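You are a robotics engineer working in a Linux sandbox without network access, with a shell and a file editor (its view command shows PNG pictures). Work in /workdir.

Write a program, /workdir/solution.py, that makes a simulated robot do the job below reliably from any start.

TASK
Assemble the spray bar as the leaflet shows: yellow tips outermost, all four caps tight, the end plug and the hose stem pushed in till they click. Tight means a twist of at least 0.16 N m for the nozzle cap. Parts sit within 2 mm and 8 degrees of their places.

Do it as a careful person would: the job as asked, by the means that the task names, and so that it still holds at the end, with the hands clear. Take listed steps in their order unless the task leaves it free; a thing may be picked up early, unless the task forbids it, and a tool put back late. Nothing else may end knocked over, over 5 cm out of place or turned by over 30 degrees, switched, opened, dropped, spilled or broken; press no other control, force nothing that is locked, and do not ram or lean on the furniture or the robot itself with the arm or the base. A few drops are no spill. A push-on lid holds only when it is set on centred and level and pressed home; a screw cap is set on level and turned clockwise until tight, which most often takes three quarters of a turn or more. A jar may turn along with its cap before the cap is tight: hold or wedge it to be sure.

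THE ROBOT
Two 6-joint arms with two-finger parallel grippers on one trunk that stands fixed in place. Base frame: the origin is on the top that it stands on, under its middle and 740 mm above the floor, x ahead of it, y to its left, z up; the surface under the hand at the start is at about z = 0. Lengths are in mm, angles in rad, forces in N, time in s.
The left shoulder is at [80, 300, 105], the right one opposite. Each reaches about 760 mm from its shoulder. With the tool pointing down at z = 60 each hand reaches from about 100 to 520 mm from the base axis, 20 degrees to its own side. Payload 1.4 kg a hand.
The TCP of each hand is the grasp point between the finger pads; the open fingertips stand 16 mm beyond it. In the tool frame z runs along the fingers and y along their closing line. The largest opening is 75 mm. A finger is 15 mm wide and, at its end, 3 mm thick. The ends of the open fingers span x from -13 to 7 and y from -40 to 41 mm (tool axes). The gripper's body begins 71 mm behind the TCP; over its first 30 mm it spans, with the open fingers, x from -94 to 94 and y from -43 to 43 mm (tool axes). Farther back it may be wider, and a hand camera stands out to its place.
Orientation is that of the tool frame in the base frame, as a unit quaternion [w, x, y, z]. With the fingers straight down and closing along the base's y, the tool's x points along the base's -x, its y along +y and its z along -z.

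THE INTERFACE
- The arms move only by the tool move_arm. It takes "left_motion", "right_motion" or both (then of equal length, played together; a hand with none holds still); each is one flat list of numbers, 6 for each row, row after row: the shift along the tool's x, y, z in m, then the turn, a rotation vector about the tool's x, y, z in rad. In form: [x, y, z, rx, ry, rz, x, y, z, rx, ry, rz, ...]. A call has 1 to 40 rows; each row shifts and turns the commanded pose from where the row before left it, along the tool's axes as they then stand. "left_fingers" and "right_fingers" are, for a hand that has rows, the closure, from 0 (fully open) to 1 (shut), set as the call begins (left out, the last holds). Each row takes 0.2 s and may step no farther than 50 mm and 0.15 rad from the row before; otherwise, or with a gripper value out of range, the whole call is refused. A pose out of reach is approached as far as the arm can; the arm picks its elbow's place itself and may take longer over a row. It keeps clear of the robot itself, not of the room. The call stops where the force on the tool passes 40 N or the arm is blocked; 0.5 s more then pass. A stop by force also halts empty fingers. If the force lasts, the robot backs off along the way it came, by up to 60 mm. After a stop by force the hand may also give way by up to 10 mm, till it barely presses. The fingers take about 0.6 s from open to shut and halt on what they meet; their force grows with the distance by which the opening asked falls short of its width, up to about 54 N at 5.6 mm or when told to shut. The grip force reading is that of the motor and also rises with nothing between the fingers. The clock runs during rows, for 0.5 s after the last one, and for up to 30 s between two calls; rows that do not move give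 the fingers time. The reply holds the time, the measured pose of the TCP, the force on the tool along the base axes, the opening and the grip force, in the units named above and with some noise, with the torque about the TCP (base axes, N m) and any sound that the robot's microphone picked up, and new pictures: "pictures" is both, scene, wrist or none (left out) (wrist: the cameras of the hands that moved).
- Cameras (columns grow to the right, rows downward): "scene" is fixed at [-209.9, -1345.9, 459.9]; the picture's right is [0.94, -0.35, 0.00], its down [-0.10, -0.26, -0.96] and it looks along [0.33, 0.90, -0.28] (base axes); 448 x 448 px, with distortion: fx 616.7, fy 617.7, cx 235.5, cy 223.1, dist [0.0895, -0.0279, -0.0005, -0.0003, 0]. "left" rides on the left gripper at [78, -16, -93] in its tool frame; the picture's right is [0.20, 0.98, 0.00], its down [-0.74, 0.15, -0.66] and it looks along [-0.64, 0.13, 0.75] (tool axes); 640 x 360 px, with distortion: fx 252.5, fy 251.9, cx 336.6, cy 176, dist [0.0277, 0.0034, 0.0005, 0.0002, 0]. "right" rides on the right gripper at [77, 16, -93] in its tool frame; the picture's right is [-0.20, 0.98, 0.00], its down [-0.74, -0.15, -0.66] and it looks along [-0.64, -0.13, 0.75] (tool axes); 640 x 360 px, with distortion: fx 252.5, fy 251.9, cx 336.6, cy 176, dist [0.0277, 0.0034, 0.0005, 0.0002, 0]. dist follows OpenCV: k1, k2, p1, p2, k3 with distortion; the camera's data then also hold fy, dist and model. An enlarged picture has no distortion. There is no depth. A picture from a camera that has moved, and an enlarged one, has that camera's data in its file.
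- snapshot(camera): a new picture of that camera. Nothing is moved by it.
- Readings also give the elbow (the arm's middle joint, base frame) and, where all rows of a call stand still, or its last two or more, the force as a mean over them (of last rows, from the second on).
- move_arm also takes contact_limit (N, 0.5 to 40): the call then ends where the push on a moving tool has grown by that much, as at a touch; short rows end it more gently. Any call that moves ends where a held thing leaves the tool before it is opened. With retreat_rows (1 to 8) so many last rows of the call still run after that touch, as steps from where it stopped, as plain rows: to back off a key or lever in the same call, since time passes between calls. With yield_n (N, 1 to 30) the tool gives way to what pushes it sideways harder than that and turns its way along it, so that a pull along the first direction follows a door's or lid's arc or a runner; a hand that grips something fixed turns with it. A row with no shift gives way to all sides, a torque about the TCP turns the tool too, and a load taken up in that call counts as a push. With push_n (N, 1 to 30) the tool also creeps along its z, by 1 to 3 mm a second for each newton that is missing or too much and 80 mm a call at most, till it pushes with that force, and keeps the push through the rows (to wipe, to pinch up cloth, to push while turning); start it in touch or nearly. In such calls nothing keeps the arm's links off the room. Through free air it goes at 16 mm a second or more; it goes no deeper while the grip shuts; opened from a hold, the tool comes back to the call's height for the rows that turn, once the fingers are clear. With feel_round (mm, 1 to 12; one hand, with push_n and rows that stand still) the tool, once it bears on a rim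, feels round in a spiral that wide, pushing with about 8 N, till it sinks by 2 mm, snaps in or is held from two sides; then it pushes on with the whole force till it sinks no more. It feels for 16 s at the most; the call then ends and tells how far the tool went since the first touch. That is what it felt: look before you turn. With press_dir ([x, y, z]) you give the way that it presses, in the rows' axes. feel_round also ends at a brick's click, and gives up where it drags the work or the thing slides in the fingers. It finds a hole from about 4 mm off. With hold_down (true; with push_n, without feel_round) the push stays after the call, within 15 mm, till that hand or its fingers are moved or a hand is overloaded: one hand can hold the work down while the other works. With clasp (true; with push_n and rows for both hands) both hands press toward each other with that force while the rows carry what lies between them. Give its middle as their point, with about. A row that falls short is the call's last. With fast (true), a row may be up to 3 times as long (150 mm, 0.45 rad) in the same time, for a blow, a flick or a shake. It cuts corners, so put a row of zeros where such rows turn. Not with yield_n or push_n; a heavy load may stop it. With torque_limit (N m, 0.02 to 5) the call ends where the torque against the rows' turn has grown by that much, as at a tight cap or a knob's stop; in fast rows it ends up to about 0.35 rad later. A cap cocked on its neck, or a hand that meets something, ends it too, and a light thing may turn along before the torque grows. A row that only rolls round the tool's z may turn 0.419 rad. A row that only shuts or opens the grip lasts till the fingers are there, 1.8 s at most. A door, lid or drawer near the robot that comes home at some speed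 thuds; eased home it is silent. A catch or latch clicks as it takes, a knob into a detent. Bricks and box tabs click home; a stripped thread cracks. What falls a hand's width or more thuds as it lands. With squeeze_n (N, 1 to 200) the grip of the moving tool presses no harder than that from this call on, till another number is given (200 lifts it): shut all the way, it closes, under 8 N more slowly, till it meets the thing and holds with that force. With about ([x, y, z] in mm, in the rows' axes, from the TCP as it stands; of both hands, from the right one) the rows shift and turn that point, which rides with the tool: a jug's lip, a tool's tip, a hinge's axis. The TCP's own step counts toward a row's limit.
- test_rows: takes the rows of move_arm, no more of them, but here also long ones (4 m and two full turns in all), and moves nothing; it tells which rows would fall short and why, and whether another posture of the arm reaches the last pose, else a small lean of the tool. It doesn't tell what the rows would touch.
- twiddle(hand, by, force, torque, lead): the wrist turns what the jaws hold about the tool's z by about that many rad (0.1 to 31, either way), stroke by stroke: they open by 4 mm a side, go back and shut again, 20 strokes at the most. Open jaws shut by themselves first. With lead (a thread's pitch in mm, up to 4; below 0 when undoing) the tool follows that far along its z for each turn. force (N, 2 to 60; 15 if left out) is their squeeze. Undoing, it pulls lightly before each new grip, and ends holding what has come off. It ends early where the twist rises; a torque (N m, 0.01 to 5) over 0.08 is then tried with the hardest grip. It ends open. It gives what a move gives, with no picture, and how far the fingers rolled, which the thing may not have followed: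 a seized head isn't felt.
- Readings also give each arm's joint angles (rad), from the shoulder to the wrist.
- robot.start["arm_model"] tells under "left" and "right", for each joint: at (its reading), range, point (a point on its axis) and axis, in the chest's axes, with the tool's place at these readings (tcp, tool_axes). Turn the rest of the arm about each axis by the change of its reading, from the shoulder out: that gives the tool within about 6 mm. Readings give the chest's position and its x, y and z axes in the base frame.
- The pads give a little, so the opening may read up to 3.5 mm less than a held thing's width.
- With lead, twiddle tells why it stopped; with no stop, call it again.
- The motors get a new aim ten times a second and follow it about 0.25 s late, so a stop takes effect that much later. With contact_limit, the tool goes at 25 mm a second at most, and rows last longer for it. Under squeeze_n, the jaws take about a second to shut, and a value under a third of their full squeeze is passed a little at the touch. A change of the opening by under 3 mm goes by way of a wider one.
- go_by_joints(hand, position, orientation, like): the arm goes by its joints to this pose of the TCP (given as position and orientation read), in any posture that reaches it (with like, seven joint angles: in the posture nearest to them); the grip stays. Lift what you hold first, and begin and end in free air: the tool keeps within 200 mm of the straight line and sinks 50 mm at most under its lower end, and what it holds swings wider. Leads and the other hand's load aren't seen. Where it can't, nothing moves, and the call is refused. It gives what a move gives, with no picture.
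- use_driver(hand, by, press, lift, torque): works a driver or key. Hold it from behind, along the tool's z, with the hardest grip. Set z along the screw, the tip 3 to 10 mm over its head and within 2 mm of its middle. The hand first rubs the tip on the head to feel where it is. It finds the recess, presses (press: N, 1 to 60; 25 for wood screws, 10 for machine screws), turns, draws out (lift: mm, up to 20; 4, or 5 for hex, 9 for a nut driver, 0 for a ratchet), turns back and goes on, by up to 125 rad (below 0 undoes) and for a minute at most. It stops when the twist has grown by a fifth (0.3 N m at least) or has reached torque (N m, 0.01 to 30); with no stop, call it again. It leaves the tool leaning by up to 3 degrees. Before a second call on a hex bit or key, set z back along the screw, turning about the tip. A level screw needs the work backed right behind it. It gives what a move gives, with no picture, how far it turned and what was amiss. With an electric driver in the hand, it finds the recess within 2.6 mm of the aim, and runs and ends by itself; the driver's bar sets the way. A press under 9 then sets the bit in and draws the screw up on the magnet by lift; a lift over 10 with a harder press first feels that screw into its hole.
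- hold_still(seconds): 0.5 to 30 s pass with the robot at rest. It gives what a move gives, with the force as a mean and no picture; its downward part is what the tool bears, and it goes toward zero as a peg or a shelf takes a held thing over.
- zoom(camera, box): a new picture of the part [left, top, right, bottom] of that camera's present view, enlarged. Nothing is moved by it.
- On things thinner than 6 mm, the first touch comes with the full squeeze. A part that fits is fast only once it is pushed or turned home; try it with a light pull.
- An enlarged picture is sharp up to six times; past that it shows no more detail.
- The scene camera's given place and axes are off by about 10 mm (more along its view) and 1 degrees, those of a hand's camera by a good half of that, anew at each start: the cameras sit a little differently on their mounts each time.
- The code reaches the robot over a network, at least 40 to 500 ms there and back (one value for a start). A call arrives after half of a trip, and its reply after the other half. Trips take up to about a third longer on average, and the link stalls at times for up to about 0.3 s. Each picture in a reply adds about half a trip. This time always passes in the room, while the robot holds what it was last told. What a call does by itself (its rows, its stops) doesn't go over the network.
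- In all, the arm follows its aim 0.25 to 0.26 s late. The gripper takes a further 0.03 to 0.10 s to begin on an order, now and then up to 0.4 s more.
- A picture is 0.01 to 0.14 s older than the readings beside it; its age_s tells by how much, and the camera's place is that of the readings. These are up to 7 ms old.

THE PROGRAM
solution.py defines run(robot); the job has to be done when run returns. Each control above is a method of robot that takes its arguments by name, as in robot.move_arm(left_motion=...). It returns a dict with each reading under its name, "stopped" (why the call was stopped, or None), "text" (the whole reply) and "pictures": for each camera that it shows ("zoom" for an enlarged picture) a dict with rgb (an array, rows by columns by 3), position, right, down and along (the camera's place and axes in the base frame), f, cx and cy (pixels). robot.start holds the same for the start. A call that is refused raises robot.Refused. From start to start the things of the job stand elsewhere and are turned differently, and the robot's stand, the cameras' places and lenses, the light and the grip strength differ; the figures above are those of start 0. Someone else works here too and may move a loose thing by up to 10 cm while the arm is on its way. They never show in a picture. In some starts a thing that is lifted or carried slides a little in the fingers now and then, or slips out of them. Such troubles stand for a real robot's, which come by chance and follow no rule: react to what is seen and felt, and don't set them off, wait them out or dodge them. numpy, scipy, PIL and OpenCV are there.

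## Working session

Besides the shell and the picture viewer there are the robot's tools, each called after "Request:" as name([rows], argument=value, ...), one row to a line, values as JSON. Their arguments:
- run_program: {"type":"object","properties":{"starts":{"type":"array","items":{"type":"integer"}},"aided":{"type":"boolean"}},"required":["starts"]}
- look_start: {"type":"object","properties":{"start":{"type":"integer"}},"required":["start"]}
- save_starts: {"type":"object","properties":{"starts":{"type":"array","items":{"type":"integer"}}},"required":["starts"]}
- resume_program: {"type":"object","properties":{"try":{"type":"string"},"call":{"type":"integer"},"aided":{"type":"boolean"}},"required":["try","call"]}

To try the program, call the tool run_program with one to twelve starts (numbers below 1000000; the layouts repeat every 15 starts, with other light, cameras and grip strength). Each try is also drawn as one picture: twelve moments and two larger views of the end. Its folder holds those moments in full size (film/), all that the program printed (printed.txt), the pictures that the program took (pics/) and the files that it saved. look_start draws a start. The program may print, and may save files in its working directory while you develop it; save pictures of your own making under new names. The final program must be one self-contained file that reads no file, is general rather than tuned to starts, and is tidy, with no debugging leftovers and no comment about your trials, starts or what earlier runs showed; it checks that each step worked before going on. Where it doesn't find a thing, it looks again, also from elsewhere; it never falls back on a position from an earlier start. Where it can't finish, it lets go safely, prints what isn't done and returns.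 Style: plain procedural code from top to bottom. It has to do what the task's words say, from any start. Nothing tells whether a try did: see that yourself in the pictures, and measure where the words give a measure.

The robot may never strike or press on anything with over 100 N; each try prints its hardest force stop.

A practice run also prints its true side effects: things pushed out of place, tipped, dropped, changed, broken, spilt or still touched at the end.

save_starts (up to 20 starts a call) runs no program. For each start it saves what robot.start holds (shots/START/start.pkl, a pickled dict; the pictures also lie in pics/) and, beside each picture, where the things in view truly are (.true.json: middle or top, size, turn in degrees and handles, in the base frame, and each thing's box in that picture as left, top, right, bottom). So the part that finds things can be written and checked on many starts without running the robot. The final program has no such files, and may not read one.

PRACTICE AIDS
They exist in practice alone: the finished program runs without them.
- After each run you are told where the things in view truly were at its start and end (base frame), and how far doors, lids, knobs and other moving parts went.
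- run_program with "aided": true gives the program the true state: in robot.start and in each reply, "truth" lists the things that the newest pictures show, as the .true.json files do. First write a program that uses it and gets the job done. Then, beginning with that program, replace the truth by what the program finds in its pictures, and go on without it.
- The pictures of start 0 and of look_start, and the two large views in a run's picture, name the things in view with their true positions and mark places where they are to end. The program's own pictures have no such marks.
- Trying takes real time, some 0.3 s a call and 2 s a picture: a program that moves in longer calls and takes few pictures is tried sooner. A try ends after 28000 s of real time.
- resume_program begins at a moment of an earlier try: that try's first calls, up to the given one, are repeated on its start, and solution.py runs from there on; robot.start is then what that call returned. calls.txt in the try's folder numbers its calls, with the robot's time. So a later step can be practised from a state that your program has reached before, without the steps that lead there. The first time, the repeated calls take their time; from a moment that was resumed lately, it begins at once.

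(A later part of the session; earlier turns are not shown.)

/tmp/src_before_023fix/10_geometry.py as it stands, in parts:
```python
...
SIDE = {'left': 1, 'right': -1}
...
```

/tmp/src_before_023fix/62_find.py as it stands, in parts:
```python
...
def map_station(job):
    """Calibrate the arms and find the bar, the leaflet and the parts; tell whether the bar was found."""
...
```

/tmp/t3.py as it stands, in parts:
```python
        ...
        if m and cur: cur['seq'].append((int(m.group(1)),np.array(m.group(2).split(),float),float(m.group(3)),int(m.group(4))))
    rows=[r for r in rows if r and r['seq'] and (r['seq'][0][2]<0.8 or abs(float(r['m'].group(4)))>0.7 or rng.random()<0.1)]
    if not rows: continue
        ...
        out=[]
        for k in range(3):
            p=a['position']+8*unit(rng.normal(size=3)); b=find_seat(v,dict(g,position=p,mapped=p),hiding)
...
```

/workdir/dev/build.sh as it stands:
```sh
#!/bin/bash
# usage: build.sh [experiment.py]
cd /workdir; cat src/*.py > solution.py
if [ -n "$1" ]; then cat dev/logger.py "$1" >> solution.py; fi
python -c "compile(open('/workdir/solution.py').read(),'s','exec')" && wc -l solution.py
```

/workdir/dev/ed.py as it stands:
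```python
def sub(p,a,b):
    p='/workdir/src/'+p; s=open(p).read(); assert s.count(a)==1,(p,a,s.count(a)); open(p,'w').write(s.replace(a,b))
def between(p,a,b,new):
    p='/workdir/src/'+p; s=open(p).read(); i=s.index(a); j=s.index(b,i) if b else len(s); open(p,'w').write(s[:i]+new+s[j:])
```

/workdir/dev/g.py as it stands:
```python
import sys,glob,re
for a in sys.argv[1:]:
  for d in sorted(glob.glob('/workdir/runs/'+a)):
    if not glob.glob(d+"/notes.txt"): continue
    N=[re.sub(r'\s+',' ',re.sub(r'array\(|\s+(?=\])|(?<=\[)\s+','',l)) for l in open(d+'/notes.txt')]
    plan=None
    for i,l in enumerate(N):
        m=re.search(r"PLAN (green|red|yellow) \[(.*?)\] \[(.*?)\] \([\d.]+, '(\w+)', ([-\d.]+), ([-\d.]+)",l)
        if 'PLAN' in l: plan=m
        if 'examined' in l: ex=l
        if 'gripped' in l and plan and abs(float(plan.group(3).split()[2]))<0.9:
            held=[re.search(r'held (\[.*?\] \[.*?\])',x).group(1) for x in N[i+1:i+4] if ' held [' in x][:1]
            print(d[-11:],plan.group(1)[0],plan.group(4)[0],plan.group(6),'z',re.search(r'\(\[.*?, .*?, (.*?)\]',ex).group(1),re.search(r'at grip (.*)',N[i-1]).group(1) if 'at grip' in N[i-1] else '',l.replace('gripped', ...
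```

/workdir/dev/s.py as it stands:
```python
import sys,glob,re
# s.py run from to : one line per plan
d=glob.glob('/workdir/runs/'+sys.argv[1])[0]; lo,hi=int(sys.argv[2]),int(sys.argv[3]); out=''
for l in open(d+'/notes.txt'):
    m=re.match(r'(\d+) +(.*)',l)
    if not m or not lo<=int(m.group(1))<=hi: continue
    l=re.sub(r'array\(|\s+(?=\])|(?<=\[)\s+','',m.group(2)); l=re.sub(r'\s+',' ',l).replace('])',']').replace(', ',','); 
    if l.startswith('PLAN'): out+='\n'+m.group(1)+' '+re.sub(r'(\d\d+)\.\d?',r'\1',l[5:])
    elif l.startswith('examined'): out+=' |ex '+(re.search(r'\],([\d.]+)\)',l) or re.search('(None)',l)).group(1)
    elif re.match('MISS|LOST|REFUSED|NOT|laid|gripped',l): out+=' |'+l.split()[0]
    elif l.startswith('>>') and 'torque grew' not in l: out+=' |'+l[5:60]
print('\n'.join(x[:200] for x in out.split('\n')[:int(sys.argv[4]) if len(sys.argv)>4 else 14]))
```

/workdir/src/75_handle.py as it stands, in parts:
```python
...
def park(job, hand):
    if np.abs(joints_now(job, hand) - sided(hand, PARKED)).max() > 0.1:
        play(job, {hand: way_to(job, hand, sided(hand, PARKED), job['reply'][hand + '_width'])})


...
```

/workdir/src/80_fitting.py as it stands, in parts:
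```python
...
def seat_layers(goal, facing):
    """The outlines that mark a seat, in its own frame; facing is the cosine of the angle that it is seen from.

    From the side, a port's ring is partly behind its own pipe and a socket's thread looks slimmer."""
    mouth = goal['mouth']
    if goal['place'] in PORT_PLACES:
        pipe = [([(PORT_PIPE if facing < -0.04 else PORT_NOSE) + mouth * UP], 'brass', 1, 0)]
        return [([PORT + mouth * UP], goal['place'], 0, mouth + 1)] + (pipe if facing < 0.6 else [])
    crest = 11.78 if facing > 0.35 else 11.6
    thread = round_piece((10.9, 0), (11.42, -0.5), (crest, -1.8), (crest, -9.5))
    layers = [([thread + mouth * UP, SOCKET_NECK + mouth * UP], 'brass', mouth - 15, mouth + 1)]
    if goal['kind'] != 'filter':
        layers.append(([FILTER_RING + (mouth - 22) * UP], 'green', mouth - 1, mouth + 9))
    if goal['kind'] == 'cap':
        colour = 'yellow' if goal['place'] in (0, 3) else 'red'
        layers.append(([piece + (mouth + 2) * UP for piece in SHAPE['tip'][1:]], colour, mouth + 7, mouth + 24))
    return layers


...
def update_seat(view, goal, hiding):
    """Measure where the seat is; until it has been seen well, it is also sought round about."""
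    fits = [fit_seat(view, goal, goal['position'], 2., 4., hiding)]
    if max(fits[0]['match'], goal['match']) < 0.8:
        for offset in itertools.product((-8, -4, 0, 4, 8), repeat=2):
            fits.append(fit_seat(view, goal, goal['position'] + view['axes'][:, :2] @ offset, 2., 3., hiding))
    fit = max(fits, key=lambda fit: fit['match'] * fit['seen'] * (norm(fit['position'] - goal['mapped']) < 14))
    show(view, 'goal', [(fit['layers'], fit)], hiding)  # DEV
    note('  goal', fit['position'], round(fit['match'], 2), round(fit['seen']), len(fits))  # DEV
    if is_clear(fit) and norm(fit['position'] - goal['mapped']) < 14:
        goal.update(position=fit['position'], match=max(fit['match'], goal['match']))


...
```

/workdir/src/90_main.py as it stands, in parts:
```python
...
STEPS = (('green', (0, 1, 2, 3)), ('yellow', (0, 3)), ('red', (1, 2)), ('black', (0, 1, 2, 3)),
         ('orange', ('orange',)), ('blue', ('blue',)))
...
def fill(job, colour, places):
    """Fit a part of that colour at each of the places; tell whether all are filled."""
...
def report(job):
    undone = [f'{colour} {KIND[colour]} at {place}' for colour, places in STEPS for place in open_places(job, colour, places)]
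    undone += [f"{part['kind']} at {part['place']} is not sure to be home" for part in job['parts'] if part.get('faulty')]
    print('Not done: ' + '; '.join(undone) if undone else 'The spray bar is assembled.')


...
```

```bash
cd /workdir && cat > /tmp/p.py <<'EOF'
exec(open('dev/ed.py').read())
sub('80_fitting.py',"    crest = 11.78 if facing > 0.35 else 11.6\n","    crest, shaded = (11.78, -1.) if facing > 0.35 else (11.6, 0.5)\n")
sub('80_fitting.py',"'green', mouth - 1, mouth + 9))","'green', mouth + shaded, mouth + 9))")
sub('80_fitting.py',"    if max(fits[0]['match'], goal['match']) < 0.8:","    if not goal['match'] or max(fits[0]['match'], goal['match']) < 0.8:")
EOF
python /tmp/p.py; sed -i 's/rng.random()<0.1)/rng.random()<0.15)/; s/for k in range(3):/for k in range(2):/' /tmp/t3.py; (python /tmp/t3.py 0 > /tmp/o0 2>&1 & python /tmp/t3.py 1 > /tmp/o1 2>&1; wait); cat /tmp/o0 /tmp/o1 | wc -l;  cat /tmp/o0 /tmp/o1 | awk '{split($16,a,"(");split($17,b,"("); if ($11>0.7||$14>1.8||a[1]>1.2||b[1]>1.2||$8<0.8) print}'
```

```text
97
start15 62 green 1.11 old 0.87 new 0.96 49 moved 0.6 to last 0.3 1.3s 0.0(0.96) 1.6(0.96)
start15 169 yellow 1.24 old 0.72 new 0.93 48 moved 0.9 to last 0.7 2.1s 0.0(0.93) 0.0(0.93)
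start22 179 yellow 0.15 old 0.38 new 0.80 47 moved 2.6 to last 2.6 2.2s 0.1(0.80) 0.2(0.81)
start22 495 orange -1.42 old 1.00 new 1.00 33 moved 0.0 to last 2.4 0.8s 0.4(1.00) 0.2(1.00)
start26 146 yellow -0.2 old 0.70 new 0.83 47 moved 2.0 to last 1.5 1.9s 1.8(0.71) 1.6(0.71)
start21 267 red -1.24 old 1.00 new 1.00 8 moved 0.4 to last 0.7 1.8s 0.8(1.00) 1.8(1.00)
start21 294 red -1.28 old 0.87 new 0.87 21 moved 0.4 to last 0.7 1.9s 1.4(0.83) 1.2(0.83)
start21 737 blue -1.42 old 1.00 new 1.00 32 moved 0.3 to last 0.9 1.0s 0.3(1.00) 1.8(1.00)
start31 435 orange -1.42 old 0.72 new 1.00 38 moved 33.7 to last 33.7 0.6s 0.2(1.00) 0.3(1.00)
start33 196 yellow 1.21 old 0.76 new 0.86 43 moved 4.6 to last 0.2 1.5s 2.0(0.90) 0.2(0.86)
start35 332 black 0.3 old 0.84 new 0.85 78 moved 0.2 to last 2.2 3.5s 0.5(0.85) 0.8(0.85)
start35 441 orange -1.42 old 1.00 new 1.00 34 moved 0.1 to last 1.9 0.9s 0.0(1.00) 0.1(1.00)
start37 359 black 0.15 old 0.97 new 0.97 71 moved 1.1 to last 1.1 3.1s 1.1(0.96) 0.9(0.93)
start37 507 blue -1.42 old 1.00 new 1.00 27 moved 0.1 to last 0.5 0.9s 0.1(1.00) 1.6(1.00)
start23 176 green 0.96 old 0.94 new 1.00 48 moved 1.4 to last 1.0 0.9s 0.2(1.00) 0.4(1.00)
start23 285 yellow -1.29 old 1.00 new 1.00 21 moved 0.7 to last 0.5 1.4s 1.9(1.00) 3.7(1.00)
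start23 328 yellow 1.24 old 0.85 new 0.92 45 moved 2.2 to last 0.8 1.8s 0.2(0.91) 1.7(0.88)
start23 630 black 0.15 old 0.82 new 0.82 68 moved 0.2 to last 2.0 2.4s 1.7(0.82) 0.1(0.82)
start27 552 blue -1.42 old 1.00 new 1.00 28 moved 0.3 to last 0.7 1.0s 0.4(1.00) 2.1(1.00)
start30 136 yellow 1.23 old 0.92 new 1.00 51 moved 1.6 to last 0.5 2.4s 0.0(1.00) 0.0(1.00)
start32 431 black 0.6 old 0.78 new 0.78 88 moved 0.1 to last 0.8 3.5s 0.0(0.79) 0.1(0.79)
start36 32 green 0.15 old 1.00 new 1.00 41 moved 0.1 to last 0.3 1.0s 0.5(1.00) 1.7(1.00)
start38 176 green 0.96 old 0.44 new 1.00 48 moved 12.1 to last 11.4 1.0s 0.1(1.00) 0.4(1.00)
start38 198 green 1.11 old 0.55 new 0.94 44 moved 12.1 to last 6.8 1.3s 0.3(0.94) 0.2(0.98)
start38 264 green 1.11 old 0.89 new 0.87 38 moved 0.7 to last 6.0 1.2s 0.1(0.85) 0.7(0.87)
start51 282 black 0.15 old 0.75 new 0.83 67 moved 1.1 to last 2.6 3.4s 0.6(0.83) 0.2(0.83)
start51 475 black 0.0 old 0.79 new 0.79 54 moved 0.2 to last 1.0 3.3s 2.0(0.81) 0.4(0.78)
```

```bash
cd /workdir && cat > /tmp/p.py <<'EOF'
exec(open('dev/ed.py').read())
sub('80_fitting.py',"    if not goal['match'] or max(fits[0]['match'], goal['match']) < 0.8:","    if goal['match'] < 0.8:")
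EOF
python /tmp/p.py; cat > /tmp/e.py <<'EOF'
def main(job):
    map_station(job)
    for colour,places in STEPS[:3]:
        if not fill(job,colour,places): break
    for hand in SIDE: park(job,hand)
    report(job)
EOF
dev/build.sh /tmp/e.py
```

```text
2140 solution.py
```

Request:
run_program(starts=[38,45,53,60,68,75,83,21], aided=true)

```text
start 38: the program ran to its end; ended at 788 s after 404 calls; force stops 0; side effects: none; picture: runs/024_start38/film.png
truly, at the start (base frame, mm): tip filter middle [184.0, -193.0, 7.0], turned 115.0 degrees; tip filter middle [382.0, 28.0, 15.0], turned 156.0 degrees; spray tip middle [135.0, -60.0, 11.0], turned -100.0 degrees; tip filter middle [278.0, -143.0, 15.0], turned -84.0 degrees; spray tip middle [415.0, -98.0, 11.0], turned 131.0 degrees; tip filter middle [380.0, -352.0, 15.0], turned 16.0 degrees; spray tip middle [405.0, -230.0, 11.0], turned -157.0 degrees; nozzle cap middle [520.0, 98.0, 11.0], turned -179.0 degrees; nozzle cap middle [287.0, -13.0, 11.0], turned -161.0 degrees; nozzle cap middle [348.0, -463.0, 11.0], turned 77.0 degrees; nozzle cap middle [45.0, -450.0, 11.0], turned 123.0 degrees; end plug middle [268.0, 127.0, 10.0], turned -92.0 degrees; spray bar leaflet middle [581.0, -223.0, 133.0], turned -96.0 degrees
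truly, at the end (base frame, mm): tip filter middle [340.0, -249.0, 69.0], turned 161.0 degrees; spray tip middle [339.0, -93.0, 89.0], turned -26.0 degrees; tip filter middle [340.0, -93.0, 69.0], turned 153.0 degrees; spray tip middle [340.0, -171.0, 89.0], turned -70.0 degrees; tip filter middle [340.0, -171.0, 69.0], turned -161.0 degrees; spray tip middle [340.0, -248.0, 89.0], turned -107.0 degrees; spray tip middle [340.0, -327.0, 89.0], turned -82.0 degrees; nozzle cap middle [520.0, 98.0, 11.0], turned -179.0 degrees; nozzle cap middle [287.0, -13.0, 11.0], turned -161.0 degrees; nozzle cap middle [348.0, -463.0, 11.0], turned 77.0 degrees; nozzle cap middle [45.0, -450.0, 11.0], turned 123.0 degrees; end plug middle [268.0, 127.0, 10.0], turned -92.0 degrees; hose stem middle [292.0, -549.0, 10.0], turned 166.0 degrees; clear strainer dome middle [230.0, -910.0, 29.0], turned -90.0 degrees; clogged screen middle [410.0, -890.0, 25.0], turned -90.0 degrees
Not done: black cap at 0; black cap at 1; black cap at 2; black cap at 3; orange plug at orange; blue stem at blue

start 45: the program ran to its end; ended at 466 s after 216 calls; force stops 0; side effects: none; picture: runs/024_start45/film.png
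truly, at the start (base frame, mm): tip filter middle [416.0, 106.0, 15.0], turned 86.0 degrees; spray tip middle [258.0, -244.0, 8.0], turned 47.0 degrees; tip filter middle [301.0, -49.0, 15.0], turned -117.0 degrees; spray tip middle [276.0, -568.0, 11.0], turned 135.0 degrees; tip filter middle [432.0, -108.0, 15.0], turned -137.0 degrees; spray tip middle [368.0, -427.0, 11.0], turned 80.0 degrees; tip filter middle [275.0, 15.0, 15.0], turned 47.0 degrees; spray tip middle [259.0, -181.0, 11.0], turned 159.0 degrees; nozzle cap middle [301.0, 205.0, 11.0], turned 19.0 degrees; nozzle cap middle [119.0, -164.0, 11.0], turned 180.0 degrees; nozzle cap middle [163.0, -314.0, 11.0], turned 174.0 degrees; nozzle cap middle [180.0, -172.0, 11.0], turned 14.0 degrees; end plug middle [263.0, 126.0, 10.0], turned -76.0 degrees; hose stem middle [364.0, -552.0, 10.0], turned 170.0 degrees; spray bar leaflet middle [603.0, -139.0, 133.0], turned -86.0 degrees
truly, at the end (base frame, mm): spray tip middle [340.0, -327.0, 89.0], turned 171.0 degrees; tip filter middle [340.0, -249.0, 69.0], turned -177.0 degrees; spray tip middle [340.0, -249.0, 89.0], turned -75.0 degrees; tip filter middle [340.0, -327.0, 69.0], turned -93.0 degrees; spray tip middle [340.0, -171.0, 89.0], turned 170.0 degrees; tip filter middle [340.0, -171.0, 69.0], turned 64.0 degrees; spray tip middle [340.0, -92.0, 89.0], turned -81.0 degrees; nozzle cap middle [301.0, 205.0, 11.0], turned 19.0 degrees; nozzle cap middle [119.0, -164.0, 11.0], turned 180.0 degrees; nozzle cap middle [163.0, -314.0, 11.0], turned 174.0 degrees; nozzle cap middle [180.0, -172.0, 11.0], turned 14.0 degrees; end plug middle [263.0, 126.0, 10.0], turned -76.0 degrees; hose stem middle [364.0, -552.0, 10.0], turned 170.0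 degrees; blue ring nut middle [320.0, -890.0, 9.0], turned -90.0 degrees; clear strainer dome middle [230.0, -910.0, 29.0], turned -90.0 degrees; clogged screen middle [410.0, -890.0, 25.0], turned -90.0 degrees
Not done: black cap at 0; black cap at 1; black cap at 2; black cap at 3; orange plug at orange; blue stem at blue

start 53: the program ran to its end; ended at 717 s after 346 calls; force stops 0; side effects: none; picture: runs/024_start53/film.png
truly, at the start (base frame, mm): tip filter middle [184.0, -193.0, 7.0], turned 115.0 degrees; spray tip middle [149.0, -383.0, 8.0], turned 88.0 degrees; tip filter middle [382.0, 28.0, 15.0], turned 156.0 degrees; spray tip middle [135.0, -60.0, 11.0], turned -100.0 degrees; tip filter middle [278.0, -143.0, 15.0], turned -84.0 degrees; spray tip middle [415.0, -98.0, 11.0], turned 131.0 degrees; tip filter middle [380.0, -352.0, 15.0], turned 16.0 degrees; spray tip middle [405.0, -230.0, 11.0], turned -157.0 degrees; nozzle cap middle [520.0, 98.0, 11.0], turned -179.0 degrees; nozzle cap middle [348.0, -463.0, 11.0], turned 77.0 degrees; nozzle cap middle [45.0, -450.0, 11.0], turned 123.0 degrees; end plug middle [268.0, 127.0, 10.0], turned -92.0 degrees; hose stem middle [292.0, -549.0, 10.0], turned 166.0 degrees; spray bar leaflet middle [581.0, -223.0, 133.0], turned -96.0 degrees
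truly, at the end (base frame, mm): tip filter middle [340.0, -249.0, 69.0], turned 13.0 degrees; spray tip middle [340.0, -92.0, 89.0], turned 162.0 degrees; tip filter middle [340.0, -93.0, 69.0], turned 157.0 degrees; spray tip middle [340.0, -171.0, 89.0], turned -85.0 degrees; tip filter middle [340.0, -171.0, 69.0], turned -129.0 degrees; spray tip middle [340.0, -248.0, 89.0], turned 132.0 degrees; tip filter middle [340.0, -327.0, 69.0], turned 120.0 degrees; spray tip middle [340.0, -326.0, 89.0], turned -82.0 degrees; nozzle cap middle [520.0, 98.0, 11.0], turned -179.0 degrees; nozzle cap middle [287.0, -13.0, 11.0], turned -161.0 degrees; nozzle cap middle [348.0, -463.0, 11.0], turned 77.0 degrees; nozzle cap middle [45.0, -450.0, 11.0], turned 123.0 degrees; end plug middle [268.0, 127.0, 10.0], turned -92.0 degrees; hose stem middle [292.0, -549.0, 10.0], turned 166.0 degrees; clear strainer dome middle [230.0, -910.0, 29.0], turned -90.0 degrees; clogged screen middle [410.0, -890.0, 25.0], turned -90.0 degrees
Not done: black cap at 0; black cap at 1; black cap at 2; black cap at 3; orange plug at orange; blue stem at blue

start 60: the program ran to its end; ended at 465 s after 211 calls; force stops 0; side effects: none; picture: runs/024_start60/film.png
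truly, at the start (base frame, mm): tip filter middle [416.0, 106.0, 15.0], turned 86.0 degrees; spray tip middle [258.0, -244.0, 8.0], turned 47.0 degrees; tip filter middle [301.0, -49.0, 15.0], turned -117.0 degrees; spray tip middle [276.0, -568.0, 11.0], turned 135.0 degrees; tip filter middle [432.0, -108.0, 15.0], turned -137.0 degrees; spray tip middle [368.0, -427.0, 11.0], turned 80.0 degrees; tip filter middle [275.0, 15.0, 15.0], turned 47.0 degrees; spray tip middle [259.0, -181.0, 11.0], turned 159.0 degrees; nozzle cap middle [301.0, 205.0, 11.0], turned 19.0 degrees; nozzle cap middle [163.0, -314.0, 11.0], turned 174.0 degrees; nozzle cap middle [180.0, -172.0, 11.0], turned 14.0 degrees; hose stem middle [364.0, -552.0, 10.0], turned 170.0 degrees; spray bar leaflet middle [603.0, -139.0, 133.0], turned -86.0 degrees
truly, at the end (base frame, mm): tip filter middle [340.0, -93.0, 69.0], turned 55.0 degrees; spray tip middle [341.0, -327.0, 89.0], turned -165.0 degrees; tip filter middle [340.0, -249.0, 69.0], turned -177.0 degrees; spray tip middle [340.0, -249.0, 89.0], turned -61.0 degrees; tip filter middle [340.0, -327.0, 69.0], turned -107.0 degrees; spray tip middle [340.0, -171.0, 89.0], turned -144.0 degrees; tip filter middle [340.0, -171.0, 69.0], turned 62.0 degrees; spray tip middle [340.0, -93.0, 89.0], turned -171.0 degrees; nozzle cap middle [301.0, 205.0, 11.0], turned 19.0 degrees; nozzle cap middle [119.0, -164.0, 11.0], turned 180.0 degrees; nozzle cap middle [163.0, -314.0, 11.0], turned 174.0 degrees; nozzle cap middle [180.0, -172.0, 11.0], turned 14.0 degrees; end plug middle [263.0, 126.0, 10.0], turned -76.0 degrees; hose stem middle [364.0, -552.0, 10.0], turned 170.0 degrees; blue ring nut middle [320.0, -890.0, 9.0], turned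 -90.0 degrees; clear strainer dome middle [230.0, -910.0, 29.0], turned -90.0 degrees
Not done: black cap at 0; black cap at 1; black cap at 2; black cap at 3; orange plug at orange; blue stem at blue

start 68: the program ran to its end; ended at 621 s after 331 calls; force stops 0; side effects: none; picture: runs/024_start68/film.png
truly, at the start (base frame, mm): tip filter middle [184.0, -193.0, 7.0], turned 115.0 degrees; tip filter middle [382.0, 28.0, 15.0], turned 156.0 degrees; spray tip middle [135.0, -60.0, 11.0], turned -100.0 degrees; tip filter middle [278.0, -143.0, 15.0], turned -84.0 degrees; spray tip middle [415.0, -98.0, 11.0], turned 131.0 degrees; tip filter middle [380.0, -352.0, 15.0], turned 16.0 degrees; spray tip middle [405.0, -230.0, 11.0], turned -157.0 degrees; nozzle cap middle [520.0, 98.0, 11.0], turned -179.0 degrees; nozzle cap middle [287.0, -13.0, 11.0], turned -161.0 degrees; nozzle cap middle [348.0, -463.0, 11.0], turned 77.0 degrees; nozzle cap middle [45.0, -450.0, 11.0], turned 123.0 degrees; end plug middle [268.0, 127.0, 10.0], turned -92.0 degrees; spray bar leaflet middle [581.0, -223.0, 133.0], turned -96.0 degrees
truly, at the end (base frame, mm): tip filter middle [340.0, -249.0, 69.0], turned 110.0 degrees; spray tip middle [341.0, -92.0, 89.0], turned -132.0 degrees; tip filter middle [340.0, -93.0, 69.0], turned 156.0 degrees; spray tip middle [340.0, -171.0, 89.0], turned -99.0 degrees; tip filter middle [340.0, -171.0, 69.0], turned -129.0 degrees; spray tip middle [340.0, -249.0, 89.0], turned 101.0 degrees; tip filter middle [340.0, -327.0, 69.0], turned 120.0 degrees; spray tip middle [340.0, -327.0, 89.0], turned 173.0 degrees; nozzle cap middle [520.0, 98.0, 11.0], turned -179.0 degrees; nozzle cap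 middle [287.0, -13.0, 11.0], turned -161.0 degrees; nozzle cap middle [348.0, -463.0, 11.0], turned 77.0 degrees; nozzle cap middle [45.0, -450.0, 11.0], turned 123.0 degrees; end plug middle [268.0, 127.0, 10.0], turned -92.0 degrees; hose stem middle [292.0, -549.0, 10.0], turned 166.0 degrees; clear strainer dome middle [230.0, -910.0, 29.0], turned -90.0 degrees; clogged screen middle [410.0, -890.0, 25.0], turned -90.0 degrees
Not done: black cap at 0; black cap at 1; black cap at 2; black cap at 3; orange plug at orange; blue stem at blue

start 75: the program ran to its end; ended at 563 s after 231 calls; force stops 0; side effects: none; picture: runs/024_start75/film.png
truly, at the start (base frame, mm): tip filter middle [416.0, 106.0, 15.0], turned 86.0 degrees; spray tip middle [258.0, -244.0, 8.0], turned 47.0 degrees; tip filter middle [301.0, -49.0, 15.0], turned -117.0 degrees; spray tip middle [276.0, -568.0, 11.0], turned 135.0 degrees; tip filter middle [432.0, -108.0, 15.0], turned -137.0 degrees; spray tip middle [368.0, -427.0, 11.0], turned 80.0 degrees; tip filter middle [275.0, 15.0, 15.0], turned 47.0 degrees; spray tip middle [259.0, -181.0, 11.0], turned 159.0 degrees; nozzle cap middle [301.0, 205.0, 11.0], turned 19.0 degrees; nozzle cap middle [163.0, -314.0, 11.0], turned 174.0 degrees; nozzle cap middle [180.0, -172.0, 11.0], turned 14.0 degrees; hose stem middle [364.0, -552.0, 10.0], turned 170.0 degrees; spray bar leaflet middle [603.0, -139.0, 133.0], turned -86.0 degrees
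truly, at the end (base frame, mm): tip filter middle [340.0, -93.0, 69.0], turned 54.0 degrees; spray tip middle [340.0, -328.0, 89.0], turned 161.0 degrees; tip filter middle [340.0, -249.0, 69.0], turned -177.0 degrees; spray tip middle [339.0, -249.0, 89.0], turned -151.0 degrees; tip filter middle [340.0, -327.0, 69.0], turned -108.0 degrees; spray tip middle [340.0, -170.0, 89.0], turned -159.0 degrees; tip filter middle [340.0, -171.0, 69.0], turned 63.0 degrees; spray tip middle [340.0, -93.0, 89.0], turned 159.0 degrees; nozzle cap middle [301.0, 205.0, 11.0], turned 19.0 degrees; nozzle cap middle [119.0, -164.0, 11.0], turned 180.0 degrees; nozzle cap middle [163.0, -314.0, 11.0], turned 174.0 degrees; nozzle cap middle [180.0, -172.0, 11.0], turned 14.0 degrees; end plug middle [263.0, 126.0, 10.0], turned -76.0 degrees; hose stem middle [364.0, -552.0, 10.0], turned 170.0 degrees; blue ring nut middle [320.0, -890.0, 9.0], turned -90.0 degrees; clear strainer dome middle [230.0, -910.0, 29.0], turned -90.0 degrees
Not done: black cap at 0; black cap at 1; black cap at 2; black cap at 3; orange plug at orange; blue stem at blue

start 83: the program ran to its end; ended at 891 s after 474 calls; force stops 0; side effects: none; picture: runs/024_start83/film.png
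truly, at the start (base frame, mm): tip filter middle [184.0, -193.0, 7.0], turned 115.0 degrees; spray tip middle [149.0, -383.0, 8.0], turned 88.0 degrees; spray tip middle [135.0, -60.0, 11.0], turned -100.0 degrees; tip filter middle [278.0, -143.0, 15.0], turned -84.0 degrees; spray tip middle [415.0, -98.0, 11.0], turned 131.0 degrees; tip filter middle [380.0, -352.0, 15.0], turned 16.0 degrees; spray tip middle [405.0, -230.0, 11.0], turned -157.0 degrees; nozzle cap middle [520.0, 98.0, 11.0], turned -179.0 degrees; nozzle cap middle [348.0, -463.0, 11.0], turned 77.0 degrees; nozzle cap middle [45.0, -450.0, 11.0], turned 123.0 degrees; end plug middle [268.0, 127.0, 10.0], turned -92.0 degrees; hose stem middle [292.0, -549.0, 10.0], turned 166.0 degrees; spray bar leaflet middle [581.0, -223.0, 133.0], turned -96.0 degrees
truly, at the end (base frame, mm): tip filter middle [340.0, -249.0, 69.0], turned -93.0 degrees; spray tip middle [340.0, -92.0, 89.0], turned 131.0 degrees; tip filter middle [340.0, -93.0, 69.0], turned 153.0 degrees; spray tip middle [340.0, -170.0, 89.0], turned -130.0 degrees; tip filter middle [340.0, -171.0, 69.0], turned -146.0 degrees; spray tip middle [340.0, -249.0, 89.0], turned 101.0 degrees; tip filter middle [340.0, -327.0, 69.0], turned 121.0 degrees; spray tip middle [340.0, -326.0, 89.0], turned -81.0 degrees; nozzle cap middle [520.0, 98.0, 11.0], turned -179.0 degrees; nozzle cap middle [287.0, -13.0, 11.0], turned -161.0 degrees; nozzle cap middle [348.0, -463.0, 11.0], turned 77.0 degrees; nozzle cap middle [45.0, -450.0, 11.0], turned 123.0 degrees; end plug middle [268.0, 127.0, 10.0], turned -92.0 degrees; hose stem middle [292.0, -549.0, 10.0], turned 166.0 degrees; blue ring nut middle [320.0, -890.0, 9.0], turned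 -90.0 degrees; clear strainer dome middle [230.0, -910.0, 29.0], turned -90.0 degrees
Not done: black cap at 0; black cap at 1; black cap at 2; black cap at 3; orange plug at orange; blue stem at blue

start 21: the program ran to its end; ended at 737 s after 283 calls; force stops 0; side effects: none; picture: runs/024_start21/film.png
truly, at the start (base frame, mm): tip filter middle [419.0, -106.0, 15.0], turned 148.0 degrees; spray tip middle [204.0, -364.0, 11.0], turned 69.0 degrees; tip filter middle [150.0, 107.0, 15.0], turned 124.0 degrees; spray tip middle [406.0, 121.0, 11.0], turned -1.0 degrees; tip filter middle [460.0, 37.0, 15.0], turned -18.0 degrees; spray tip middle [277.0, -23.0, 11.0], turned -126.0 degrees; tip filter middle [111.0, 33.0, 15.0], turned 120.0 degrees; spray tip middle [128.0, -116.0, 11.0], turned -129.0 degrees; nozzle cap middle [418.0, 232.0, 11.0], turned -88.0 degrees; nozzle cap middle [37.0, 161.0, 11.0], turned -170.0 degrees; nozzle cap middle [271.0, -237.0, 11.0], turned -6.0 degrees; nozzle cap middle [126.0, -47.0, 11.0], turned -26.0 degrees; end plug middle [480.0, 319.0, 10.0], turned -128.0 degrees; hose stem middle [449.0, -228.0, 10.0], turned 169.0 degrees; spray bar leaflet middle [595.0, 68.0, 133.0], turned -91.0 degrees; clogged screen middle [410.0, -640.0, 25.0], turned -90.0 degrees
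truly, at the end (base frame, mm): tip filter middle [340.0, -77.0, 69.0], turned 169.0 degrees; spray tip middle [340.0, -76.0, 89.0], turned -111.0 degrees; tip filter middle [340.0, 157.0, 69.0], turned -101.0 degrees; spray tip middle [340.0, 80.0, 89.0], turned 75.0 degrees; tip filter middle [340.0, 1.0, 69.0], turned -1.0 degrees; spray tip middle [341.0, 1.0, 89.0], turned 109.0 degrees; spray tip middle [340.0, 158.0, 89.0], turned -24.0 degrees; nozzle cap middle [418.0, 232.0, 11.0], turned -88.0 degrees; nozzle cap middle [37.0, 161.0, 11.0], turned -170.0 degrees; nozzle cap middle [271.0, -237.0, 11.0], turned -6.0 degrees; nozzle cap middle [126.0, -47.0, 11.0], turned -26.0 degrees; end plug middle [480.0, 319.0, 10.0], turned -128.0 degrees; hose stem middle [449.0, -228.0, 10.0], turned 169.0 degrees; clear strainer dome middle [230.0, -660.0, 29.0], turned -90.0 degrees; blue ring nut middle [320.0, -640.0, 9.0], turned -90.0 degrees; clogged screen middle [410.0, -640.0, 25.0], turned -90.0 degrees
Not done: black cap at 0; black cap at 1; black cap at 2; black cap at 3; orange plug at orange; blue stem at blue
```

```bash
cd /workdir; python dev/g.py '024*' | cut -c1-170; for s in 38 53 83 21; do echo == $s; python dev/s.py 024_start$s 60 3000 20 | grep -v "0. 0. 1.\] ([0-9.]*,'[a-z]*',[0-9.]*,0\.[0-9]*,[0-3],.* |gripped$"; done
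```

```text
024_start21 r r 1.97 z 12.1 [1.1 1.1 -1.3]  250  16.1 26.2 [-8.5 -0. 13.]  [-1. 0.9 0.3] [1.8 -1.4 2.3]
024_start21 r r 1.24 z 9.1 [-0. -0.1 -2.7]  268  10.8 27.3 [0.1 -0. 14.3]  [-0.3 0.7 2.9] [0.8 0.7 -2.5]
024_start38 g l 1.75 z 10.9 [-0.6 -1. -2.5]  136  15.9 26.4 [1.2 0. 12.4]  [-1.4 0. -0.1] [-0.4 0.3 -0.6]
024_start38 g l 1.12 z 4.6 [-0.3 0.1 -0.2]  158  16.8 27.4 [4. 0. 11.6]  [-7.4 1.1 8.9] [2.3 -23.5 -1.1]
024_start38 g l 1.76 z 10.8 [-0.9 1. -1.]  240  16.6 27.5 [2.4 0. 10.3]  [-0.9 0.2 0.1] [-0.2 0. 0.2]
024_start38 g r 1.11 z 4.8 [-0. -0.9 -0.7]  257  16.6 27.9 [3.7 0. 11.8]  [-0.7 -0.2 0.9] [-1.1 -4.6 5.6]
024_start38 y r 1.98 z 14.1 [-0.8 0.8 -2.]  315  15.5 25.9 [-5.6 0. 15.2]  [-4.6 0.5 -1.4] [10.5 -2.7 0.7]
024_start38 y l 1.23 z 10.9 [-0.9 -0.6 -0.9]  332  10.8 26.0 [1.8 0. 14.]  [-1.3 -0. 2.] [-1.1 0.8 0.1]
024_start45 y r 2.17 z 12.1 [0.3 -1.9 -0.6]  118  16.5 26.1 [-6.7 -0. 15.4]  [-1.9 -0.7 0.6] [-0.3 -0.6 2.6]
024_start45 y r 1.24 z 9.4 [-0.3 -0.2 -2.1]  136  10.8 27.4 [0.3 0. 14.2]  [0.8 -0.5 1.6] [0.2 0.8 2.7]
024_start53 g l 1.75 z 12. [-0.1 -0.3 -2.8]  159  16.1 27.5 [2.1 0. 12.]  [-2. 0.8 0.1] [-0.4 -0.2 2.9]
024_start53 g l 1.1 z 5. [-0.4 -1.1 0.7]  179  0.2 32.8 [4.5 0. 10.7] 
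024_start53 g r 1.29 z 3.3 [0.3 -1.4 -0.9]  220  16.4 27.3 [2.8 -0. 12.2]  [1.4 -0.5 2.2] [-0.2 2.4 -1.]
024_start53 y r 1.96 z 14.2 [0. -0.6 -0.8]  259  16.2 27.1 [-7.5 -0. 13.6]  [0.1 -0.5 -1.] [0.8 -0.7 1.1]
024_start53 y r 1.24 z 7.3 [-0.7 -0. -1.4]  275  11.2 27.3 [1. 0. 14.2]  [3.5 0.5 0.9] [3.5 0.9 -1.8]
024_start60 y r 2.17 z 11. [1.2 -0.3 -1.3]  114  16.1 26.5 [-8.2 0. 15.8]  [-0.3 0.2 -1.1] [-0.1 0.5 -0.5]
024_start60 y r 1.24 z 8.6 [0.3 -1.3 -2.4]  132  10.8 27.1 [-0.9 -0. 13.7]  [3. 0.4 0.7] [1. 0. 2.1]
024_start68 g l 1.75 z 10.9 [-0.9 0.1 -1.1]  153  16.1 27.7 [1. 0. 10.4]  [1. 0.3 -0.9] [0. 1.3 1.9]
024_start68 g l 1.11 z 4.5 [-0.9 -0.9 -0.8]  171  16.5 27.8 [4.3 0. 13.5]  [-6.3 1.1 8.] [1.1 -8.2 -2.]
024_start68 y r 1.98 z 13.7 [-0. 1.2 -1.3]  235  16.0 27.3 [-6.9 -0. 15.2]  [-0.6 0.4 0.] [0.7 -0.5 0.4]
024_start68 y r 1.24 z 8.5 [1.4 0.3 -1.7]  256  10.8 29.7 [0.2 -0. 13.7]  [0.2 0.2 2.2] [-0.1 0.7 1.8]
024_start75 y r 2.17 z 12. [1.6 -0.8 -0.9]  122  16.5 26.9 [-7.2 0. 16.1]  [-1.9 0.2 1.3] [-0.1 0. 1.2]
024_start75 y r 1.24 z 9.1 [-0.1 -0.5 -1.7]  140  10.8 25.9 [0.5 -0. 13.9]  [0.5 0.3 1.8] [0.1 0.9 -1.8]
024_start83 g r -1.7 z 7.6 [0.2 -0.4 -2.5]  275  16.4 26.5 [-3.6 -0. 11.9]  [0.4 0.9 0.3] [0.8 -0. -2.2]
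024_start83 g r 1.25 z 3.5 [-0.1 -0.6 -0.7]  294  16.1 27.1 [3.2 0. 11.4]  [0.3 0.2 2.] [-0.2 -0.4 -13.4]
024_start83 y r 1.98 z 14.2 [-0.2 0.3 -2.]  345  16.0 27.1 [-6.1 -0. 15.5]  [-1.6 0.4 -0.6] [2.7 -2.6 0.3]
024_start83 y l 1.24 z 11.5 [0.1 0.1 -1.5]  364  10.5 29.6 [0.2 0. 13.9]  [-0.5 1.2 1.8] [-0.4 1.1 -0.8]
024_start83 y r 1.15 z -0.1 [0.3 -2. -1.1]  407  10.6 28.7 [2.3 0. 12.7]  [-0.9 0.5 0.8] [0.3 -0.5 0.9]
== 38

84 green [159 -200 13] [1. 0. 0.] False 0.0 |ex 1.0
121 green [192 -181 6.3] [-0.6 -0.8 0.2] (5.7,'left',0.26,1.75,None,[277,52,5.1]) 27 |ex 0.81 |gripped |laid
144 green [278 52 6.5] [0.9 0.5 0.2] (5.8,'left',0.0,1.12,1,[338,-248,54]) 1.3 |ex 0.95 |gripped |MISS |laid
182 green [130 -144 5.4] [-0. 0. 1.] (3.5,'right',3.93,0.15,1,[338,-248,54]) 5.7 |ex 1.0
232 green [137 -124 7.1] [0.2 -1. 0.2] (4.9,'left',0.0,1.76,None,[157,107,5.1]) 24 |ex 0.81 |gripped |laid
248 green [158 107 6.8] [0.9 -0.5 0.2] (6.2,'right',0.0,1.11,1,[338,-248,54]) 2.1 |ex 1.0 |gripped
287 yellow [147 -381 0.] [0. 0. 1.] (3.6,'right',4.71,0.0,0,[338,-326,78]) 2.6 |ex 1.0
303 yellow [137 -383 13] [1. 0.1 -0.3] (8.2,'right',0.26,1.98,None,[364,51,10]) 9.7 |ex 1.0 |gripped |laid
323 yellow [365 52 10] [0.5 0.8 -0.2] (7.6,'left',0.0,1.23,3,[339 ,-92,78]) 0.4 |ex 1.0 |gripped
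== 53
 |gripped
82 green [160 -199 13] [1. 0. 0.] False 0.0 |ex 1.0
118 green [192 -180 5.4] [-0.6 -0.8 0.2] (5.6,'left',0.26,1.74,None,[277,52,5.1]) 29 |ex 0.81
149 green [191 -184 12] [-0.6 -0.8 0.2] (5.8,'left',0.26,1.75,None,[277,52,5.1]) 22 |ex 0.81 |gripped |laid
167 green [277 52 6.3] [0.9 0.5 0.2] (5.9,'left',0.0,1.1,1,[338,-247,54]) 1.7 |ex 0.99 |gripped |MISS
181 green [275 53 5.5] [0.8 0.5 0.2] (7.9,'left',0.0,1.27,1,[338,-247,54]) 1.7 |ex None |MISS |LOST
205 green [224 80 10] [1. 0. 0.] False 0.0 |ex 1.0
208 green [267 77 6.1] [-1. 0. 0.2] (6.1,'right',0.0,1.29,1,[338,-247,54]) 2.1 |ex 0.81 |gripped
236 yellow [148 -380 0.] [0. 0. 1.] (3.5,'right',4.71,0.0,0,[338 ,-325,78]) 2.3 |ex 1.0
249 yellow [136 -382 12] [1. 0.1 -0.2] (8.7,'right',0.26,1.96,None,[364,68,10]) 10 |ex 1.0 |gripped |laid
267 yellow [366 70 8.3] [0.5 -0.8 -0.2] (7.7,'right',0.0,1.24,3,[338,-91,78]) 0.3 |ex 1.0 |gripped
== 83

82 green [160 -200 11] [1. 0. 0.] False 0.0 |ex 1.0
119 green [192 -180 6.1] [-0.6 -0.8 0.2] (5.3,'left',0.0,1.75,None,[277,52,5.1]) 31 |ex 0.81
149 green [191 -183 12] [-0.6 -0.8 0.2] (5.3,'left',0.0,1.74,None,[277,52,5.1]) 26 |ex 0.81 |MISS
183 green [190 -183 13] [-0.6 -0.8 0.2] (6.4,'right',3.14,-1.7,None,[382,12,5.1]) 25 |ex 1.0
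210 green [190 -180 7.4] [-0.6 -0.8 0.2] (7.7,'left',0.26,1.74,None,[277,52,5.1]) 23 |ex 0.81
239 green [191 -184 12] [-0.6 -0.8 0.2] (6.2,'right',3.14,-1.7,None,[382,12,5.1]) 23 |ex 1.0
265 green [190 -180 7.5] [-0.6 -0.8 0.2] (7.4,'right',3.4,-1.7,None,[382,12,5.1]) 19 |ex 1.0 |gripped |laid
283 green [382 13 4.8] [-0.9 0.5 0.2] (5.6,'right',3.14,1.11,1,[338,-247,54]) 1.4 |ex 1.0
286 green [381 15 1.3] [-0.8 0.5 0.2] (5.3,'right',0.0,1.25,1,[338,-247,54]) 1.3 |ex 0.8 |gripped
315 yellow [147 -380 0.] [0. 0. 1.] (3.6,'right',4.71,0.0,0,[338,-325,78]) 2.3 |ex 1.0
333 yellow [137 -383 12] [1. 0.1 -0.3] (8.9,'right',0.26,1.98,None,[364,51,10]) 12 |ex 1.0 |gripped |laid
353 yellow [365 52 11] [0.5 0.8 -0.2] (7.5,'left',0.0,1.24,3,[339,-91,78]) 0.3 |ex 1.0 |gripped |MISS |laid
396 yellow [403 -20 4.7] [0.7 -0. 0.7] (2.2,'right',0.0,1.15,3,[339,-91,78]) 0.8 |ex 0.99 |gripped
== 21

189 red [275 -20 0.] [0. 0. 1.] (2.6,'left',3.67,0.15,1,[338 ,3.6,78]) 4.1 |ex None |MISS |LOST
233 red [256 49 0.] [0. 0. 1.] (2.4,'left',4.45,0.15,1,[338 ,3.6,78]) 4.1 |ex 1.0
242 red [259 37 11] [-0.3 0.9 -0.2] (7.2,'right',0.0,1.97,None,[370 ,-169,10]) 7.6 |ex 1.0 |gripped |laid
258 red [369 -168 10] [-0. -1. -0.2] (8.9,'right',0.0,1.24,1,[338 ,3.6,78]) 0.2 |ex 1.0 |gripped
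```

```bash
cd /workdir; ls; ls src dev runs | head -100; wc -l src/*.py
```

```text
dev
pics
runs
shots
solution.py
src
start0
dev:
an1.py
an2.py
base.py
build.sh
d.py
e1.py
e2.py
e3.py
ed.py
full.py
g.py
lib.py
logger.py
m.py
mont.py
moved.py
resume.py
s.py
stat.py
truthpose.py
vis0.py

runs:
002_start7
003_start7
004_start7
005_start7
006_start0
007_start0
007_start1
007_start2
007_start3
007_start4
007_start5
007_start6
007_start7
008_start10
008_start11
008_start12
008_start13
008_start14
008_start8
008_start9
009_start7
010_start10
010_start7
011_start10
011_start4
011_start6
011_start7
012_start10
013_start0
013_start10
013_start4
013_start7
014_start4
015_start10
015_start4
016_start1
016_start12
016_start13
016_start5
016_start7
016_start8
017_start11
017_start13
017_start14
017_start2
017_start3
017_start6
017_start8
017_start9
018_start6
019_start15
019_start16
019_start17
019_start18
019_start19
019_start20
019_start21
019_start22
019_start23
019_start24
019_start25
019_start26
020_start6
021_start15
021_start21
021_start22
021_start23
021_start26
021_start27
021_start28
021_start29
022_start21
023_start21
023_start30
023_start31
023_start32
   123 src/10_geometry.py
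    87 src/20_shapes.py
   154 src/30_pictures.py
    40 src/35_spots.py
    55 src/40_calibration.py
   136 src/45_map.py
    96 src/50_motion.py
   153 src/55_room.py
    56 src/60_survey.py
   157 src/62_find.py
   152 src/65_identify.py
   234 src/70_plan.py
   200 src/75_handle.py
   296 src/80_fitting.py
   153 src/90_main.py
  2092 total
```

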